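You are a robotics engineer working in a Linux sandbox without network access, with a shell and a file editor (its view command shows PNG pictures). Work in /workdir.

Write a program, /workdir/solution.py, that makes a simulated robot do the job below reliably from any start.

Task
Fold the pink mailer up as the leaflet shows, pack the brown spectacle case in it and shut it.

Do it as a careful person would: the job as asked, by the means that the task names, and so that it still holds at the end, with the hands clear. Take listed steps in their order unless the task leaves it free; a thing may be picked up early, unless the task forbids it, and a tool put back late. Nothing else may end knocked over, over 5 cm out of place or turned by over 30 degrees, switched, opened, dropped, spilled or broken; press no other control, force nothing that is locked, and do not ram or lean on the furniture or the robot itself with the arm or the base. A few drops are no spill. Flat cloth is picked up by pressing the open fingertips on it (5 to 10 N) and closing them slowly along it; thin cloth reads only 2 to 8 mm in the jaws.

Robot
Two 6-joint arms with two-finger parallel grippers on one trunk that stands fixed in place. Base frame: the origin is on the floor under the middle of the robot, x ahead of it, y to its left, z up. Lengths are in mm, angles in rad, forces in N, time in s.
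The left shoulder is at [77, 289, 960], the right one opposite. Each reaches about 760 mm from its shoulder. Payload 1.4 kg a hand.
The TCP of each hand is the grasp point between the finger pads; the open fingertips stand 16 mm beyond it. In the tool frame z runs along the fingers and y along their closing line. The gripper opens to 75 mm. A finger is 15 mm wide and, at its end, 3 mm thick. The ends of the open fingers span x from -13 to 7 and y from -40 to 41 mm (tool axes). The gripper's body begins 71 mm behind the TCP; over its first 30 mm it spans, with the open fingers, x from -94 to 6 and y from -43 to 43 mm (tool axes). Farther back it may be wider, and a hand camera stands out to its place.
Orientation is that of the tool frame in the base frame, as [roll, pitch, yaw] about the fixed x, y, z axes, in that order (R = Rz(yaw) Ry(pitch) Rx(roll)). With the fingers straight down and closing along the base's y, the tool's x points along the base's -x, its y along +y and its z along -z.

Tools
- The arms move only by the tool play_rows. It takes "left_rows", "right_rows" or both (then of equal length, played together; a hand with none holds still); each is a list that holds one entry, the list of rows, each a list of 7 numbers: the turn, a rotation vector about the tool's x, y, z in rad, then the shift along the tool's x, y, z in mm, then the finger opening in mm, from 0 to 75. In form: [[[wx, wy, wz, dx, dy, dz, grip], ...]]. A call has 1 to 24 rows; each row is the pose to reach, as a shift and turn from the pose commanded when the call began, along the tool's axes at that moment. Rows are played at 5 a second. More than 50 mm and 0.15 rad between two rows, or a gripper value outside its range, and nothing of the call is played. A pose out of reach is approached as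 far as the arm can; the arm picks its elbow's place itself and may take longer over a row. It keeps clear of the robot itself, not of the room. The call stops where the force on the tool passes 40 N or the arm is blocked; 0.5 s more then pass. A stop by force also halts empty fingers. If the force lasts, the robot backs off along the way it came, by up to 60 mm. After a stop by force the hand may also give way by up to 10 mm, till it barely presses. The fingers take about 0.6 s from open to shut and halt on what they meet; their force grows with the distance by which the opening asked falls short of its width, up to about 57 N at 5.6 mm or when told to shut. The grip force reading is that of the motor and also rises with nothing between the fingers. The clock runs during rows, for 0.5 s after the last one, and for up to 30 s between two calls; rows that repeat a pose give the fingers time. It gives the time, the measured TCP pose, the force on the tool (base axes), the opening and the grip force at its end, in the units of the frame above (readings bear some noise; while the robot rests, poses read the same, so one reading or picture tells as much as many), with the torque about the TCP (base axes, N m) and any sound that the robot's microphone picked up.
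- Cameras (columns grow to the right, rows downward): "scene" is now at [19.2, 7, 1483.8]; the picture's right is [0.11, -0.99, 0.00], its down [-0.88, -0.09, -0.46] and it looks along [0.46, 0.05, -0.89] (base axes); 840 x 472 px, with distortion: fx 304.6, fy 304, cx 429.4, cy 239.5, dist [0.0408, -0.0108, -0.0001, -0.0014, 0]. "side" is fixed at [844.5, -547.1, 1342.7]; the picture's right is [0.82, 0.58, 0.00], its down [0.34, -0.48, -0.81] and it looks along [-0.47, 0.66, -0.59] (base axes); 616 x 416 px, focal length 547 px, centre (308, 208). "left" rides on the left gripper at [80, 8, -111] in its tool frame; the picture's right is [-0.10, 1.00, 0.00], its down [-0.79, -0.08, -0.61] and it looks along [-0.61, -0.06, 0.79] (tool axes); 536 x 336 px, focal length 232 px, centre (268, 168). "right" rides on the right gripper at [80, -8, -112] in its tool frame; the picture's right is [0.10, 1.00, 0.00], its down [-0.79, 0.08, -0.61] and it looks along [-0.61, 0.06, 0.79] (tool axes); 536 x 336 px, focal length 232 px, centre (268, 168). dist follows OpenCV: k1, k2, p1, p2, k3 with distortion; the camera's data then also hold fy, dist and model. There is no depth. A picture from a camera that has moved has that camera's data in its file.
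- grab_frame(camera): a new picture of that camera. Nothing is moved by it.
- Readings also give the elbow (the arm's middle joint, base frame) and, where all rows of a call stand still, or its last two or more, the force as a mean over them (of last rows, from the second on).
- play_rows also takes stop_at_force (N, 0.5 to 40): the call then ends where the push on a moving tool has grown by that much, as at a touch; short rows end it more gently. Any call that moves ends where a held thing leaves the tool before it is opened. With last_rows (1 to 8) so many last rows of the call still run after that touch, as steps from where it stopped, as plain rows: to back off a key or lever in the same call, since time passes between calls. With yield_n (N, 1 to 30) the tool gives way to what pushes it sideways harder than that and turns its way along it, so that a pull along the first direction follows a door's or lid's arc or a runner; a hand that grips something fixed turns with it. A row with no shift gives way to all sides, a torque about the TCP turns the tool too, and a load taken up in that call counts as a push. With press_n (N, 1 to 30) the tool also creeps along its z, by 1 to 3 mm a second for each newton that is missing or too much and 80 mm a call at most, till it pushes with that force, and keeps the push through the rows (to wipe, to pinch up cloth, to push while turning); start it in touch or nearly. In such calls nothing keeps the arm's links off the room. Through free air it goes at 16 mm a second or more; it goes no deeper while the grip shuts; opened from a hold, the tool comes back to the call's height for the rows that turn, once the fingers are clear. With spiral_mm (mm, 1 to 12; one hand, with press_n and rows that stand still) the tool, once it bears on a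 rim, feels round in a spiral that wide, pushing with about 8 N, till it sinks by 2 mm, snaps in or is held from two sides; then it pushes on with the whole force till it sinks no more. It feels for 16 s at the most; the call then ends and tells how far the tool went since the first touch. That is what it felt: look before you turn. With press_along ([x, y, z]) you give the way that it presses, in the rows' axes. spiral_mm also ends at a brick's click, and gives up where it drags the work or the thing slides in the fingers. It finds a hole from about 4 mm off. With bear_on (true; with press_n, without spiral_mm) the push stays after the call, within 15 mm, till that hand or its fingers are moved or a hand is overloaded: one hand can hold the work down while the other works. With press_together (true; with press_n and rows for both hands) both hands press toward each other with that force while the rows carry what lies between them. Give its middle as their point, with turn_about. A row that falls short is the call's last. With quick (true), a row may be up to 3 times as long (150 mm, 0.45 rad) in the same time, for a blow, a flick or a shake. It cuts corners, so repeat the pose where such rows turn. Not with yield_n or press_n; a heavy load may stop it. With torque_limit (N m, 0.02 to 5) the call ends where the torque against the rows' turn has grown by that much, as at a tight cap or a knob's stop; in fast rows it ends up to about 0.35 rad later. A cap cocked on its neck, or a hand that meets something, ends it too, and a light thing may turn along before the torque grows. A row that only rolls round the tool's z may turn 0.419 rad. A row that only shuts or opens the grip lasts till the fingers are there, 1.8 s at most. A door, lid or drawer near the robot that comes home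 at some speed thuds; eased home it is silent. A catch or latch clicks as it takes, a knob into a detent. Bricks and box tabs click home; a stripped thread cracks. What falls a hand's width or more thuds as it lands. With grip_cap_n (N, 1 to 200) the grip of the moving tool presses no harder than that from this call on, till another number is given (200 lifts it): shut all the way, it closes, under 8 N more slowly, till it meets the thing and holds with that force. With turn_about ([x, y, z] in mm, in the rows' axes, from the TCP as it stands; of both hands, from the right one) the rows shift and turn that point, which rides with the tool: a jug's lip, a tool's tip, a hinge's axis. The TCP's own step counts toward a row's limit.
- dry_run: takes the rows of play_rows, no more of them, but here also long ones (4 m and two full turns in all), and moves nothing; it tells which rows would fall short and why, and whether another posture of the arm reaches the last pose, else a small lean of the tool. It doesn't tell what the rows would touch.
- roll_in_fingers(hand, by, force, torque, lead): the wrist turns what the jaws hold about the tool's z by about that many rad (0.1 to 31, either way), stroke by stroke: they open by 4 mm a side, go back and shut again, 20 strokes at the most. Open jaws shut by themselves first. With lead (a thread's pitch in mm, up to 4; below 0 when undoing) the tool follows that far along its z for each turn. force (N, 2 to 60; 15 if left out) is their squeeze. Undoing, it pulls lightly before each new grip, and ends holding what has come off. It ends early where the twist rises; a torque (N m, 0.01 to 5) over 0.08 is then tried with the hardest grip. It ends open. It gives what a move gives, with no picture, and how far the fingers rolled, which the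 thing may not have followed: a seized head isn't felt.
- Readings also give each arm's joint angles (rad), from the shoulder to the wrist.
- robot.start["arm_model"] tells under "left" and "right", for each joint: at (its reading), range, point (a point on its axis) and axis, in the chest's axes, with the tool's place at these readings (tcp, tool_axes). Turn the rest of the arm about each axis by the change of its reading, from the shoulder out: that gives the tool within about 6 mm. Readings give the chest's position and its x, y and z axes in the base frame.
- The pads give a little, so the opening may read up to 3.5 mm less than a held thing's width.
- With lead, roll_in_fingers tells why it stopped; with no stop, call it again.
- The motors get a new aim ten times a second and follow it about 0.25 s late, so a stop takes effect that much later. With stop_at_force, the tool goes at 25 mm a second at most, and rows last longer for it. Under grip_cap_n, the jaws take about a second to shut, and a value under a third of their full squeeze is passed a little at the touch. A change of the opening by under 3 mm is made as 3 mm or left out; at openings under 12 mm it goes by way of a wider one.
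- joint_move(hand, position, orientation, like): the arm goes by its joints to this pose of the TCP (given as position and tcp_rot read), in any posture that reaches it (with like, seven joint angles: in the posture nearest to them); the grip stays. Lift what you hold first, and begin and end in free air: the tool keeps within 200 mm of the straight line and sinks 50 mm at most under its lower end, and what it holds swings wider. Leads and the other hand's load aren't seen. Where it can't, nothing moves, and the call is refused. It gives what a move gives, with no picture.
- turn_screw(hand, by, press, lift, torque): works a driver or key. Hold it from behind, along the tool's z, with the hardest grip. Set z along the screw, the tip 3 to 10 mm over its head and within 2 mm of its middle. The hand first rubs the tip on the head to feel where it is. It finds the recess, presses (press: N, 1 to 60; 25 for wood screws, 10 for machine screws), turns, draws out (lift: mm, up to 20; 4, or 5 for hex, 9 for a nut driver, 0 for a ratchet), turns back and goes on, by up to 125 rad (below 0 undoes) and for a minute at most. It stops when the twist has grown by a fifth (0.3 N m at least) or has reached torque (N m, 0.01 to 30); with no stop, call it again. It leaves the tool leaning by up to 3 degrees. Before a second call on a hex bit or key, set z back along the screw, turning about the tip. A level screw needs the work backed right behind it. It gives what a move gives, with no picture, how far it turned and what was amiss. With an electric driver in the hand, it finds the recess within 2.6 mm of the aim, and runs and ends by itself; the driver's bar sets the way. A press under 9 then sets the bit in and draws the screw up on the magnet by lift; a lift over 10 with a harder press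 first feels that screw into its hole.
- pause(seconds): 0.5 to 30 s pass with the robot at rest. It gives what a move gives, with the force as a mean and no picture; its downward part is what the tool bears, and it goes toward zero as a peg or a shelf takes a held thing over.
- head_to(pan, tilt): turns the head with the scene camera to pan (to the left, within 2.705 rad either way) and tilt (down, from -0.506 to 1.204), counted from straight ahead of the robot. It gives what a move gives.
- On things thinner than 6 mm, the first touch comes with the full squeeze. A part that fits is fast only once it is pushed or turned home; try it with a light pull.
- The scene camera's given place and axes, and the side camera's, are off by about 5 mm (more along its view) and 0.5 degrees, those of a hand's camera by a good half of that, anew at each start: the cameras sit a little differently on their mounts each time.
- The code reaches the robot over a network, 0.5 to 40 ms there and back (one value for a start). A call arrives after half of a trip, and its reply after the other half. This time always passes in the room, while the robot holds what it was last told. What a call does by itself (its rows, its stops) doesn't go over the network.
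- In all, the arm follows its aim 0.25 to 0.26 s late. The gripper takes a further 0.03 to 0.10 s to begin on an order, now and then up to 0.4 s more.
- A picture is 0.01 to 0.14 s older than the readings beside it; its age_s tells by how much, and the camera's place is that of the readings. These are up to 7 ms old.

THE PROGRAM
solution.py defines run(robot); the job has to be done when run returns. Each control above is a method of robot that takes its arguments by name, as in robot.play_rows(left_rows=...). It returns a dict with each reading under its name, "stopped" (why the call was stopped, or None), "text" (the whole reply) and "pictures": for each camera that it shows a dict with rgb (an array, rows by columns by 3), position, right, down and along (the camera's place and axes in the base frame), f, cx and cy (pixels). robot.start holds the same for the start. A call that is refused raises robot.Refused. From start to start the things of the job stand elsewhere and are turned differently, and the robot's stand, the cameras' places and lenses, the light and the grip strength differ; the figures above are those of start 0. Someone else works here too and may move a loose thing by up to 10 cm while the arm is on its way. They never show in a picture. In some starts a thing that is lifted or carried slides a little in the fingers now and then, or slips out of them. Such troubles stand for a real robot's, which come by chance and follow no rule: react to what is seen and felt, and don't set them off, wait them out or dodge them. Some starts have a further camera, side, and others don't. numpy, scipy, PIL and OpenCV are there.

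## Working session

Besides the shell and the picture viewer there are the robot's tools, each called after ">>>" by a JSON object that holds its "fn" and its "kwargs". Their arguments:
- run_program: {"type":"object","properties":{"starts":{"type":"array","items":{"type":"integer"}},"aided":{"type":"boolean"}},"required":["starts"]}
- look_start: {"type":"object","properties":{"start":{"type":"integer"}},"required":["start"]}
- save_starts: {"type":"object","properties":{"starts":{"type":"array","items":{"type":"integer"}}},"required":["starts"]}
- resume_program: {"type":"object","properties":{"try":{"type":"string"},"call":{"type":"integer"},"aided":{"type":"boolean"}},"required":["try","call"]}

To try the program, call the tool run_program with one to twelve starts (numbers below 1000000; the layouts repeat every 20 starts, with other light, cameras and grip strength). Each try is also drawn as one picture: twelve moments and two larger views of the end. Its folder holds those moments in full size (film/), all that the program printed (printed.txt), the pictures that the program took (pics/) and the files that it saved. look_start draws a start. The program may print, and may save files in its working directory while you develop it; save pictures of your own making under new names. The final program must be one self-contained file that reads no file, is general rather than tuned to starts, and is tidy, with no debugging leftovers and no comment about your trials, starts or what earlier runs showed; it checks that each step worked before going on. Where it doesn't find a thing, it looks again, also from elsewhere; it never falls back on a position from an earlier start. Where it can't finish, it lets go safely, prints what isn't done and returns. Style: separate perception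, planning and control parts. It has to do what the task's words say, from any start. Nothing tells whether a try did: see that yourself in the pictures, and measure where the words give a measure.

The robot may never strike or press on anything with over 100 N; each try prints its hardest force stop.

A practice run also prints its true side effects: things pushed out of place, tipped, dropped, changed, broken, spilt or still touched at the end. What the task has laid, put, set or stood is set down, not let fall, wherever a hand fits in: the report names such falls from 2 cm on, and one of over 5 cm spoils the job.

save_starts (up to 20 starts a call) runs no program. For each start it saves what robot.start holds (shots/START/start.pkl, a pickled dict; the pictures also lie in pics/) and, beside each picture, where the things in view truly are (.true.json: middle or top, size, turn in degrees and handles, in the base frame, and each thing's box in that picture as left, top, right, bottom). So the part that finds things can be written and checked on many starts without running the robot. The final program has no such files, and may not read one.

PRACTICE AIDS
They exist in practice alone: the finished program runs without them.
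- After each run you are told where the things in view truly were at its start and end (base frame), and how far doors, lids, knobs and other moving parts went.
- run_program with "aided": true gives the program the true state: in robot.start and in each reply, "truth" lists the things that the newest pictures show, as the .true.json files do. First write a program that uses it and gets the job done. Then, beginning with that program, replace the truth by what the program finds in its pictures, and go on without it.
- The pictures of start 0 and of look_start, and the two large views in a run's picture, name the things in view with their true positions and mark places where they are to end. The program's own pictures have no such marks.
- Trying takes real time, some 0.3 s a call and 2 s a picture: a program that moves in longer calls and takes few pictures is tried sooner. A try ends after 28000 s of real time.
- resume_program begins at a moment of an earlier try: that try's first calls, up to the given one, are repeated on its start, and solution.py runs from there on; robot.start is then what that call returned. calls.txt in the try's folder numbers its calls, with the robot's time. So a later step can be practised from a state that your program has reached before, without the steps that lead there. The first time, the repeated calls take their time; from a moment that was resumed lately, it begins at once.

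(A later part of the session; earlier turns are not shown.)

```bash
cd /workdir/src; wc -l *.py; cat p7_job.py; cat p9_main.py
```

```text
    78 chk.py
   110 dbg.py
    10 dbg_run.py
    54 dry.py
     2 lib.py
    87 p1_maths.py
   126 p2_model.py
    92 p3_arm.py
   305 p4_vision.py
   228 p5_control.py
   519 p6_plan.py
   144 p7_job.py
   360 p8_steps.py
    66 p9_main.py
     1 x_a.py
     8 x_b.py
    24 x_cal.py
  2214 total


# ------------------------------------------------------------------ hands and eyes together

ROOM = np.eye(4)
OTHER = {"left": "right", "right": "left"}
LOOKOUTS = {"left": 205, "right": -30}


class Bench:
    """The hands and cameras, with what is known about the mailer."""

    def __init__(self, robot):
        self.robot, self.hands = robot, Hands(robot)
        self.arms = self.hands.arms
        self.frame, self.table, self.packed = None, None, False
        self.angles = dict.fromkeys(NAMES[1:], 0.0)
        self.watching, self.entries = set(), {}
        self.scene = camera_pose(robot.start["pictures"]["scene"])
        self.table_colour = dict.fromkeys(["scene", *SIDES])

    def rest(self, *sides):
        self.watching -= set(sides)
        self.hands.swing(**{side: (rest_joints(self.arms[side]), OPEN) for side in sides})

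    def peer(self, side, place):
        """A picture of a place by a hand's camera."""
        arm = self.arms[side]
        self.hands.swing(**{side: (lookout_joints(arm, place, bearing(arm.points[1] - place), 360), OPEN)})
        self.watching.add(side)
        return self.view(side)

    def withdraw(self, *sides):
        """The hands go to where their cameras overlook the mailer."""
        target, yaw = apply(self.frame, [0, 20, 20]), heading(self.frame)
        self.hands.swing(**{side: (lookout_joints(self.arms[side], target, yaw + LOOKOUTS[side]), OPEN)
                            for side in sides})
        self.watching |= set(sides)

    def view(self, camera):
        """A new picture, with the hands masked out."""
        self.shot = self.robot.grab_frame(camera=camera)
        place = (self.scene if camera == "scene"
                 else self.arms[camera].true_camera(self.hands.joints(camera)))
        view = View(self.shot["pictures"][camera], place, self.table_colour[camera])
        self.table_colour[camera] = view.table_colour
        for side in SIDES:
            width = self.hands.width(side)
            for part in (finger_corners(1, width), finger_corners(-1, width), PALM, CAMERA_BODY):
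                if side != camera or part is not CAMERA_BODY:
                    view.hide(apply(self.hands.tool(side), part))
        return view

    def survey(self):
        """Finds the flat blank and learns the errors of the arms and cameras from views of it."""
        self.rest(*SIDES)
        scene = self.view("scene")
        frame = Fit([scene], find_blank(scene)[0], {}, [0.01, 0.01, 4, 10, 10, 0.01]).frame
        sightings = {side: [] for side in SIDES}
        for side, arm in self.arms.items():
            for joints in survey_joints(arm, frame):
                try:
                    self.hands.swing(**{side: (joints, OPEN)})
                except Trouble:
                    continue
                view = self.view(side)
                guess, _ = find_blank(view, heading(frame) + np.arange(-12, 13, 3))
                fit = Fit([view], guess, {}, [4, 4, 4, 15, 15, 15], reaches=(24, 16, 8, 4, 2.5))
                if fit.share > 0.75:
                    sightings[side].append(Sighting(self.hands.joints(side), view, fit))
            self.rest(side)
        self.frame, miss = calibrate(self.arms, sightings, frame)
        print('calibrated', [len(s) for s in sightings.values()], round(miss, 2))
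        scene.slack = np.array([0.5, 0.5, 0.5, 6, 6, 8])
        self.scene = scene.camera = Fit([scene], self.frame, {}, np.full(6, 0.01)).cameras[0]
        self.table = find_table(scene, self.frame)

    def look(self, shift=12):
        """Takes the hands off and finds the mailer and its angles anew."""
        self.withdraw(*SIDES)
        views = [self.view(camera) for camera in ("left", "right", "scene")]
        for view in views:
            view.slack = np.array([0.2, 0.2, 0.2, 1.5, 1.5, 1.5])
        self.views = views
        self.estimate(views, shift)

    def estimate(self, views, shift):
        fit = Fit(views, self.frame, self.angles, [0.01, 0.01, shift / 3, shift, shift, 0.01])
        self.frame = fit.frame
        return fit

    def approach(self, frame=None, **ways):
        """Each hand named goes by its joints to a way in free air."""
        if self.watching - set(ways):
            self.rest(*self.watching - set(ways))
        self.watching, goals = set(), {}
        for side, way in ways.items():
            arm = self.arms[side]
            joints, miss = arm.solve((self.frame if frame is None else frame) @ way.tool, arm.home)
            if miss > 3:
                raise Trouble(f"the {side} hand can't reach its place")
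            goals[side] = (joints, way.opening)
        self.hands.swing(**goals)

    def move(self, side, ways, **options):
        self.hands.follow(self.frame, {side: ways}, **options)

    def move_both(self, **paths):
        self.hands.follow(self.frame, paths)

    def drive(self, most=14, **paths):
        self.hands.drive(self.frame, paths, most=most)

    def chase(self, **paths):
        self.hands.chase(self.frame, paths)

    def hold(self, side, ways):
        self.approach(**{side: ways[0]})
        self.move(side, ways[1:])
        self.entries[side] = ways[:-1]

    def here(self, side, point=TIP):
        """The way that a hand has truly come to."""
        return Way(inverse(self.frame) @ self.hands.tool(side), self.hands.opening[side], point)

    def leave(self, side):
        """The hand stops pushing, lifts a little and goes out by the way that it came."""
        way = self.here(side)
        self.move(side, [way, way.raised(28), self.entries[side][0].raised(10)])

    def rise(self, height, *sides):
        """The hands stop pushing and go straight up from where they are."""
        here = {side: Way(self.hands.tool(side)) for side in sides}
        self.hands.follow(ROOM, {side: [way, way.raised(height)] for side, way in here.items()})

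    def attempt(self, step, *details):
        """Does a step; returns whether it ran to its end, and else frees the hands."""
        try:
            step(self, *details)
            return True
        except (Trouble, self.robot.Refused) as trouble:
            print(f"{step.__name__}: {trouble}")
            self.hands.back_off()
            return False

def is_closed(angles, side):
    return angles[f"{side} outer"] > 70 and angles[f"{side} top"] + angles[f"{side} inner"] > 165


def is_near(frame, goal, turned, shifted):
    off = difference(goal, frame)
    return abs(off[2]) < turned and np.linalg.norm(off[3:]) < shifted


def agenda(bench):
    """Every step in its order: whether it is done, how often it may be tried, and what it takes."""
    angles, work, packing = bench.angles, work_frame(bench.table), packing_frame(bench.table)
    flat = max(angles.values()) < 30
    yield not flat or is_near(bench.frame, work, 6, 20), 8, slide_blank, work
    for side in SIDES:
        yield angles[f"{side} top"] + angles[f"{side} inner"] > 14, 5, lift_side_flap, side
    yield angles["front"] > 15, 4, lift_front_wall
    yield angles["back"] > 35, 4, scoop_back_wall
    yield angles["back"] > 62, 4, raise_back_wall
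    yield angles["front"] > 70, 4, raise_front_wall
    closed = {side: is_closed(angles, side) for side in SIDES}
    begun = angles["right top"] > 30
    yield all(closed.values()) or is_near(bench.frame, work, 8, 25), 6, shift_tray, work
    for side in SIDES:
        ears = [ear for ear in (f"{side} back ear", f"{side} front ear") if angles[ear] < (55 if begun else 68)]
        yield closed[side] or not ears, 4, fold_ears, side, ears
    for side in ("right", "left"):
        yield angles[f"{side} top"] > 30, 4, crease_side_wall, side
        yield closed["right"] or angles["back"] > 74, 4, square_back_wall
        yield closed["right"] or angles["front"] > 83, 6, shift_tray, work
        yield closed[side], 4, close_side_wall, side
    yield bench.packed, 4, pack_case
    yield angles["lid"] > 70 or is_near(bench.frame, packing, 8, 25), 5, shift_tray, packing
    yield min(angles["left wing"], angles["right wing"]) > 30, 3, bend_wings
    for side in SIDES:
        yield angles[f"{side} wing"] > 84, 3, double_wing, side
    yield angles["tuck"] > 25, 3, bend_tuck
    yield angles["lid"] > 30, 3, crease_lid
    yield angles["lid"] > 76 and angles["tuck"] > 80, 5, shut_lid
    yield angles["lid"] > 87, 3, press_lid


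def do_job(bench):
    bench.survey()
    park_case(bench, apply(work_frame(bench.table), PARKING))
    bench.frame = find_blank(bench.view("scene"))[0]
    bench.look()
    go_on(bench)


def go_on(bench):
    tries = Counter()
    while True:
        for done, most, step, *details in agenda(bench):
            if not done:
                break
        else:
            return
        name = " ".join([step.__name__, *(word for word in details if isinstance(word, str))])
        tries[name] += 1
        if tries[name] > most:
            raise Trouble(f"{name} doesn't succeed")
        print('>>', name, tries[name])
        bench.attempt(step, *details)
        bench.look()
```

```bash
cd /workdir/src; cat p8_steps.py
```

```text
# ------------------------------------------------------------------ the job


HANDOVER = np.array([540, -60, TABLE_Z])
PARKING = np.array([314, 104, 0])


def locate_case(bench):
    """Finds the case from afar, then from near by with the right hand's camera."""
    bench.rest(*SIDES)
    case = find_case(bench.view("scene"))
    if case is None:
        raise Trouble("the case can't be found")
    near = find_case(bench.peer("right", case[:3, 3]), case[:3, 3])
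    return case if near is None else near


def take_case(bench, side, case, grasp):
    """Grasps the case and lifts it off the table; returns the hand's way in the case's frame."""
    bench.approach(case, **{side: hovering(grasp)})
    bench.hands.follow(case, {side: [grasp.raised(30), grasp]})
    bench.hands.grip(side, 0, 30, 3)
    held = Way(inverse(case) @ bench.hands.tool(side), 0)
    if abs(bench.hands.width(side) - CASE[1]) > 7:
        raise Trouble("the case isn't in the jaws")
    bench.hands.follow(case, {side: [held.raised(18)]})
    return held


def move_case(bench, side, case, grasp, place):
    held, goal = take_case(bench, side, case, grasp), case_frame(bench.arms[side], place, grasp)
    bench.hands.follow(goal, {side: [held.raised(18), held.pushing(-Z * 2)]}, step=16)
    rep(bench, side, 'set', cams=())
    bench.hands.grip(side, OPEN, rows=2)
    bench.hands.follow(goal, {side: [grasp, grasp.raised(30), hovering(grasp)]})


def pull_case(bench, side, case, hook):
    pulled = hook.shifted(unit(hook.tool[:3, 0] * [1, 1, 0]) * 115)
    bench.approach(case, **{side: hovering(hook)})
    bench.hands.follow(case, {side: [hook.raised(30), hook, pulled, pulled.raised(70)]}, step=8)


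def fetch_case(bench, case, place):
    """Brings the case to a place, or at least nearer to the right hand."""
    for side, goal in (("right", place), ("left", HANDOVER)):
        grasp = case_grasp(bench.arms[side], case)
        if grasp:
            return move_case(bench, side, case, grasp, goal)
    for side in ("right", "left"):
        hook = case_hook(bench.arms[side], case)
        if hook:
            return pull_case(bench, side, case, hook)
    raise Trouble("the case is out of reach")


def park_case(bench, place):
    """Sets the case aside, where it's clear of the folding and easy to take."""
    for _ in range(5):
        case = locate_case(bench)
        print('case', case[:2, 3].round(), round(heading(case)), 'goal', place[:2].round(), TRUTH['C']['centre'], TRUTH['C']['yaw'], TRUTH['C']['tilt'])
        if np.linalg.norm(case[:2, 3] - place[:2]) < 25:
            return
        bench.attempt(fetch_case, case, place)
    raise Trouble("the case can't be set aside")


def slide_blank(bench, work):
    """Two fingertips slide the blank toward the work frame."""
    tracks = drag_tracks(bench.arms, bench.table, bench.frame, work)
    plans = {side: drag_ways(bench.arms[side], track, 9) for side, track in tracks.items()}
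    bench.approach(ROOM, **{side: down[0] for side, (down, _) in plans.items()})
    bench.hands.follow(ROOM, {side: down for side, (down, _) in plans.items()})
    bench.hands.drive(ROOM, {side: along for side, (_, along) in plans.items()}, step=10)
    bench.rise(60, *SIDES)
    bench.rest(*SIDES)
    bench.frame = find_blank(bench.view("scene"))[0]


def lift_side_flap(bench, side):
    """Pinches the flat inner wall against its crease and pivots, so that it keeps a set."""
    out = X * -SIDES[side]
    landing = lift_landing(out[:2] * 149.5, out, 57, 270, 15)
    bench.hold(side, landing)
    landed = bench.here(side, landing[0].point)
    bench.move(side, [lift_way(landed, out, tilt) for tilt in (-1.5, -0.5)])
    bench.hands.grip(side, 0, 13, 6)
    for tilts in ((0.5, 1.5, 2.5, 4, 6), (9, 13, 18), (24, 30), (36,), (42,), (48,)):
        ways = [lift_way(landed, out, tilt) for tilt in tilts]
        if bench.hands.width(side) < 35 or not can_reach(bench.arms[side], [bench.frame @ ways[-1].tool]):
            break
        bench.move(side, ways, grip=0, step=2)
    rep(bench, side, 'up', cams=())
    bench.hands.grip(side, OPEN)
    bench.move(side, [lift_way(landed, out, 15, 5), lift_way(landed, out, 15, 0).raised(50)], grip=OPEN)


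def lift_front_wall(bench):
    """The left hand tilts the blank by its flap, so that the right one can take the front wall."""
    outside, under, lifted, lowered = flap_lift_ways()
    bench.hold("left", [outside.raised(90), outside.raised(12), outside, under])
    bench.hands.grip("left", 0, 15, 2)
    bench.move("left", [lifted], grip=0)
    pinch = front_pinch_ways()
    bench.hold("right", [pinch[0].backed(110), pinch[0]])
    rep(bench, 'right', 'under', pinch[0].point); zs(bench)
    bench.move("left", [lowered], grip=0)
    bench.move("right", pinch[1:], grip_cap_n=200)
    bench.hands.grip("right", 0, 30, 2)
    rep(bench, 'right', 'clamp')
    bench.move("left", [under.raised(8)], grip=0)
    bench.hands.grip("left", 36, rows=1)
    bench.move("left", [outside.shifted([-10, 0, 4]), outside.shifted([-20, 0, 60])])
    bench.move("right", [pinch[-1].pushing(-Z * 4)])
    rep(bench, 'right', 'press')
    bench.move("right", [*pinch[-2::-1], pinch[0].backed(110)], grip_cap_n=200)


def scoop_back_wall(bench):
    """A press on the lifted front wall tips the lid off the table, so that a finger gets under."""
    rests = bench.angles
    hold = holding((-10, -8), 18, 12, 8, -33)
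    touch, flat = (at(hold[-1].tool[:3, :3], [-25, -56.5 - 32 * cos(a), BOARD + 32 * sin(a)])
                   for a in (rests["front"], 0))
    bench.hold("right", [touch.raised(70), touch.raised(8), touch, flat.pushing(-Z * 6)])
    rep(bench, 'right', 'seesaw', cams=('side',))
    under = scoop_ways(rests, [8])[0].shifted([4, -4, 0])
    bench.hold("left", [under.shifted([-90, -40, 90]), under.shifted([-72, -5, 25]), under.shifted([-62, 0, 0]), under])
    rep(bench, 'left', 'under', under.point, cams=('side',))
    bench.move("right", [flat, touch.raised(15), hold[-1].raised(45), *hold[1:]])
    rep(bench, 'right', 'hold', cams=('side',))
    bench.drive(left=scoop_ways(rests, [20, 32, 44, 56, 68, 78, 86, 88]))
    rep(bench, 'left', 'end', under.point, cams=('side',))
    back = scoop_ways({**rests, "back": 43}, [70, 55, 43])
    clear = back[-1].shifted([0, 10, -10])
    bench.move("left", [*back, clear, clear.shifted([-85, -10, 25]), clear.shifted([-100, -40, 80])])
    bench.leave("right")


def raise_back_wall(bench):
    """Folds the back wall far over, so that it springs back to about upright."""
    rests = bench.angles
    rest = rests["back"]
    hold = holding((20, -33), 18, 11, 28, -42)
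    bench.hold("right", hold)
    ways = back_wall_ways(rests, [*np.linspace(rest - 8, 110, 8), 119, 128, 136, 143, 149, 152, 152])
    behind = ways[0].shifted(np.array([0, sin(rest), -cos(rest)]) * np.interp(rest, [45, 80], [26, 10]) + Z * 4)
    bench.hold("left", [behind.shifted([-100, -40, 80]), behind.shifted([-80, -5, 15]), behind])
    bench.drive(left=ways, right=braced(hold[-1], ways))
    rep(bench, 'left', 'end', cams=())
    back = back_wall_ways({**rests, "back": 78}, [132, 117, 102, 89, 78])
    bench.move_both(left=back, right=[hold[-1]])
    bench.move("left", [back[-1].shifted([0, 22, -3]), back[-1].shifted([-60, 30, 20]), back[-1].shifted([-110, 15, 60])])
    bench.leave("right")


def raise_front_wall(bench):
    rests = bench.angles
    hold = holding((0, 13), 19, 182, -26, -8)
    ways = front_wall_ways(rests, [*np.linspace(rests["front"], 130, 10), 140, 148, 156, 163, 168, 168])
    bench.hold("left", hold)
    bench.hold("right", [ways[0].shifted([0, -30, 70]), ways[0].shifted([0, -14, 3]), ways[0].shifted([0, -3, 0])])
    bench.drive(right=ways, left=braced(hold[-1], ways))
    rep(bench, 'right', 'end', cams=())
    back = front_wall_ways({**rests, "front": 90}, [145, 130, 115, 100, 88])
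    bench.move_both(right=back, left=[hold[-1]])
    bench.move("right", [back[-1].shifted([0, -15, 5]), back[-1].shifted([20, -25, 70])])
    bench.leave("left")


def fold_ears(bench, side, ears):
    """One hand holds the base while the other bends ears in far enough to stay."""
    rests = dict(bench.angles)
    bench.hold(OTHER[side], holding(*EAR_HOLDS[OTHER[side]]))
    for ear in ears:
        ways = ear_ways(rests, ear, [*np.linspace(rests[ear] - 25, 140, 10), 152, 158])
        above = ways[0].backed(100) if "back" in ear else ways[0].raised(70)
        if ear == ears[0]:
            bench.approach(**{side: above})
        bench.move(side, [above, ways[0].backed(0)])
        bench.drive(**{side: ways[1:]})
        rep(bench, side, 'end', cams=('side',))
        rests[ear] = 78
        back = ear_ways(rests, ear, [140, 120, 100])
        bench.move(side, [*back, back[-1].backed(100)])
    bench.leave(OTHER[side])


def crease_side_wall(bench, side):
    """Breaks in the creases at the outer wall's top and foot, which the softer third one would spare."""
    bench.hold(OTHER[side], holding(*WALL_HOLDS[OTHER[side]]))
    sheathe = sheathe_ways(side)
    bench.hold(side, [sheathe[0].raised(90), sheathe[0].raised(12), sheathe[0]])
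    bench.drive(5, **{side: sheathe[1:]})
    bench.hands.grip(side, 0, 45, 5)
    rep(bench, side, 'clamp', sheathe[-1].point)
    for w in crease_ways(side):
        bench.move(side, [w], step=5, grip=0)
        rep(bench, side, 'crease', w.point, cams=())
    bench.hands.grip(side, 30)
    rep(bench, side, 'open', w.point)
    here = bench.here(side)
    bench.move(side, [here.backed(0), here.backed(90)])
    bench.leave(OTHER[side])


def crimp_side_wall(bench, side):
    """The shut jaws lean inward till the tabs click, then ease off. Returns whether they did."""
    for lean in range(0, 37, 4):
        bench.move(side, [crimp_way(side, lean, 57, min(4 + lean / 2, 12))], grip_cap_n=200)
        clicked = "click" in bench.hands.reading["text"]
        if clicked:
            break
    rep(bench, side, f'crimp{lean}')
    for cap in (57, 38, 22, 10):
        bench.move(side, [crimp_way(side, lean + 5, cap, cap / 5)], grip_cap_n=cap)
        bench.hands.grip(side, 0, cap, 2)
    way = crimp_way(side, lean + 5, 0, 0)
    way.opening = bench.hands.width(side) + 14
    bench.move(side, [way], grip_cap_n=200)
    bench.hands.grip(side, way.opening, rows=2)
    bench.move(side, [way.backed(25), way.backed(45), way.backed(45).raised(50)])
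    return clicked


def close_side_wall(bench, side):
    """Stands the outer wall up and rolls the inner one over the ears, till its tabs click."""
    rests, other = bench.angles, OTHER[side]
    bench.hold(other, holding(*WALL_HOLDS[other]))
    stand = stand_ways(side, np.linspace(rests[f"{side} outer"] - 10, 89, 5))
    bench.hold(side, [stand[0].backed(90), stand[0].backed(0)])
    bench.drive(6, **{side: stand[1:] + roll_over_ways(side)})
    for cap in (12, 30):
        bench.move(side, [crimp_way(side, 0, cap, 2)], grip_cap_n=cap)
        bench.hands.grip(side, 0, cap, 3)
        rep(bench, side, 'squeeze', stand[0].point)
    bench.leave(other)
    bench.rest(other)
    crimp_side_wall(bench, side)


def pack_case(bench):
    case = locate_case(bench)
    grasp = case_grasp(bench.arms["right"], case)
    print('case', case[:2, 3].round(), round(heading(case)), TRUTH['C']['centre'], TRUTH['C']['yaw'])
    if grasp is None:
        fetch_case(bench, case, apply(bench.frame, PARKING))
        return
    seated = seat_way(take_case(bench, "right", case, grasp))
    for shift in ([225, 10, 18], [215, -10, 72], [0, -10, 72]):
        bench.move("right", [seated.shifted(shift)], step=20)
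        if abs(bench.hands.width("right") - CASE[1]) > 7:
            raise Trouble("the case has slipped")
        rep(bench, 'right', 'over', cams=())
    bench.move("right", [seated.shifted([0, 0, 55]), seated.raised(8), seated.pushing(-Z * 3)])
    rep(bench, 'right', 'down')
    seated.opening = 62
    bench.hands.grip("right", 62, rows=2)
    bench.move("right", [seated, seated.raised(55), seated.shifted([30, -30, 110])])
    bench.packed = True


def bend_flaps(bench, flaps, stages):
    """Each hand named takes a flap of the lid and leads it through folds, so that they keep a set."""
    rests = bench.angles
    entries = {side: flap_grip_ways(rests, side, flap) for side, flap in flaps.items()}
    bench.approach(**{side: ways[0] for side, ways in entries.items()})
    bench.move_both(**entries)
    bench.hands.play({side: [(bench.hands.goal[side], NO_LOAD, 0)] * 3 for side in flaps}, grip_cap_n=30)
    for folds in stages:
        ways = {side: turned(rests, folds, flap, entries[side][-1]) for side, flap in flaps.items()}
        press = -Z * 4 / len(flaps) * (folds is not stages[-1])
        bench.hands.follow(bench.frame, {side: [way.pushing(press)] for side, way in ways.items()}, grip=0)
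        rep(bench, list(flaps)[0], 'bend')
    bench.move_both(**{side: [way, way, way.backed(60)] for side, way in ways.items()})
    rep(bench, list(flaps)[0], 'free')


def square_back_wall(bench):
    """Draws the back wall upright by the lid, so that its ears stand low enough for the rolls."""
    bend_flaps(bench, {"left": "left wing"}, BACK_FOLDS)


def bend_wings(bench):
    bend_flaps(bench, {side: f"{side} wing" for side in SIDES}, WING_FOLDS)


def bend_tuck(bench):
    bend_flaps(bench, {"left": "tuck"}, TUCK_FOLDS)


def shift_tray(bench, goal):
    """Takes the tray by its front wall and slides it to a frame."""
    grasp = at(flanking("left", 25), [-35, -56.5, 30], opening=36)
    bench.hold("left", [grasp.raised(90), grasp.raised(30), grasp])
    bench.hands.grip("left", 0, 15, 3)
    held = Way(bench.here("left").tool, 0)
    bench.frame = goal
    bench.move("left", [held], step=6)
    bench.hands.grip("left", 36, rows=2)
    bench.move("left", [grasp.raised(90)])


def double_wing(bench, side):
    """While the other wing is held, a bent wing is folded flat on the lid, so that it stays square."""
    other = OTHER[side]
    hold = flap_grip_ways(bench.angles, other, f"{other} wing")
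    come, push, leave = wing_ways(bench.angles, side)
    bench.hold(other, hold)
    bench.hands.grip(other, 0, 30, 3)
    held = Way(hold[-1].tool, 0, force=-Z * 2.5)
    bench.hold(side, come)
    bench.drive(3, **{side: push, other: braced(held, push)})
    bench.hands.grip(side, 0, 40, 3)
    rep(bench, side, 'flat', push[-1].point)
    bench.move(side, leave)
    rep(bench, side, 'free', push[-1].point)
    bench.move(other, [hold[-1], *hold[::-1]])


def crease_lid(bench):
    """Takes the lid down once, so that it stays half shut."""
    ways = lid_crease_ways(bench.angles)
    bench.hold("right", [ways[0].shifted([15, 5, 35]), ways[0].shifted([0, 6, 8])])
    bench.move("right", ways, step=8)
    rep(bench, 'right', 'lower', TIP_EDGE)
    bench.move("right", [ways[-1].shifted([0, 8, 40]), ways[-1].shifted([0, 30, 85]), ways[-1].shifted([40, 30, 110])])


def shut_lid(bench):
    """The left hand brings the lid down while the right one steers the tuck flap inside the front wall."""
    hook, fold = tuck_crease_ways(bench.angles)
    ajar = hook[0]
    bench.hold("left", [ajar.shifted([-110, 35, 70]), ajar.shifted([0, 22, 28]), ajar.shifted([0, 10, 4])])
    bench.hold("right", [fold[0].shifted([60, -22, 40]), fold[0].shifted([0, -14, 4])])
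    bench.chase(left=[ajar] * 3 + hook, right=[fold[0].shifted([0, -y, 4]) for y in (10, 4, 0)] + fold)
    rep(bench, 'right', 'bent', TIP_EDGE)
    hook, tuck = tuck_in_ways()
    bench.move_both(right=[way.shifted(0) for way in fold[-2:1:-2]] + [fold[1].shifted([0, -15, 0])], left=[ajar])
    bench.move("right", [tuck[0].shifted([0, -30, 12]), tuck[0].shifted([0, -3, 8])])
    rep(bench, 'right', 'hop', TIP_EDGE)
    bench.chase(left=hook, right=tuck)
    rep(bench, 'right', 'in', TIP_EDGE)
    way = bench.here("right")
    bench.move_both(right=[way.shifted([0, -30, 5]), way.shifted([70, -40, 40])], left=[hook_way(78, 4)])
    rep(bench, 'left', 'alone', ajar.point)
    bench.drive(6, left=[hook_way(lid, 4) for lid in (80, 85, 90, 90)])
    rep(bench, 'left', 'shut', ajar.point)
    bench.rise(50, "left")


def press_lid(bench):
    """Presses the lid home near its front edge."""
    touch = lid_way(bench.angles["lid"], 0, 92)
    bench.hold("left", [touch.raised(60), touch.raised(10), touch])
    bench.move("left", [lid_way(90, 2, 92), lid_way(90, 10, 92)], step=4)
    rep(bench, 'left', 'home', TIP_EDGE)
    bench.rise(50, "left")
```

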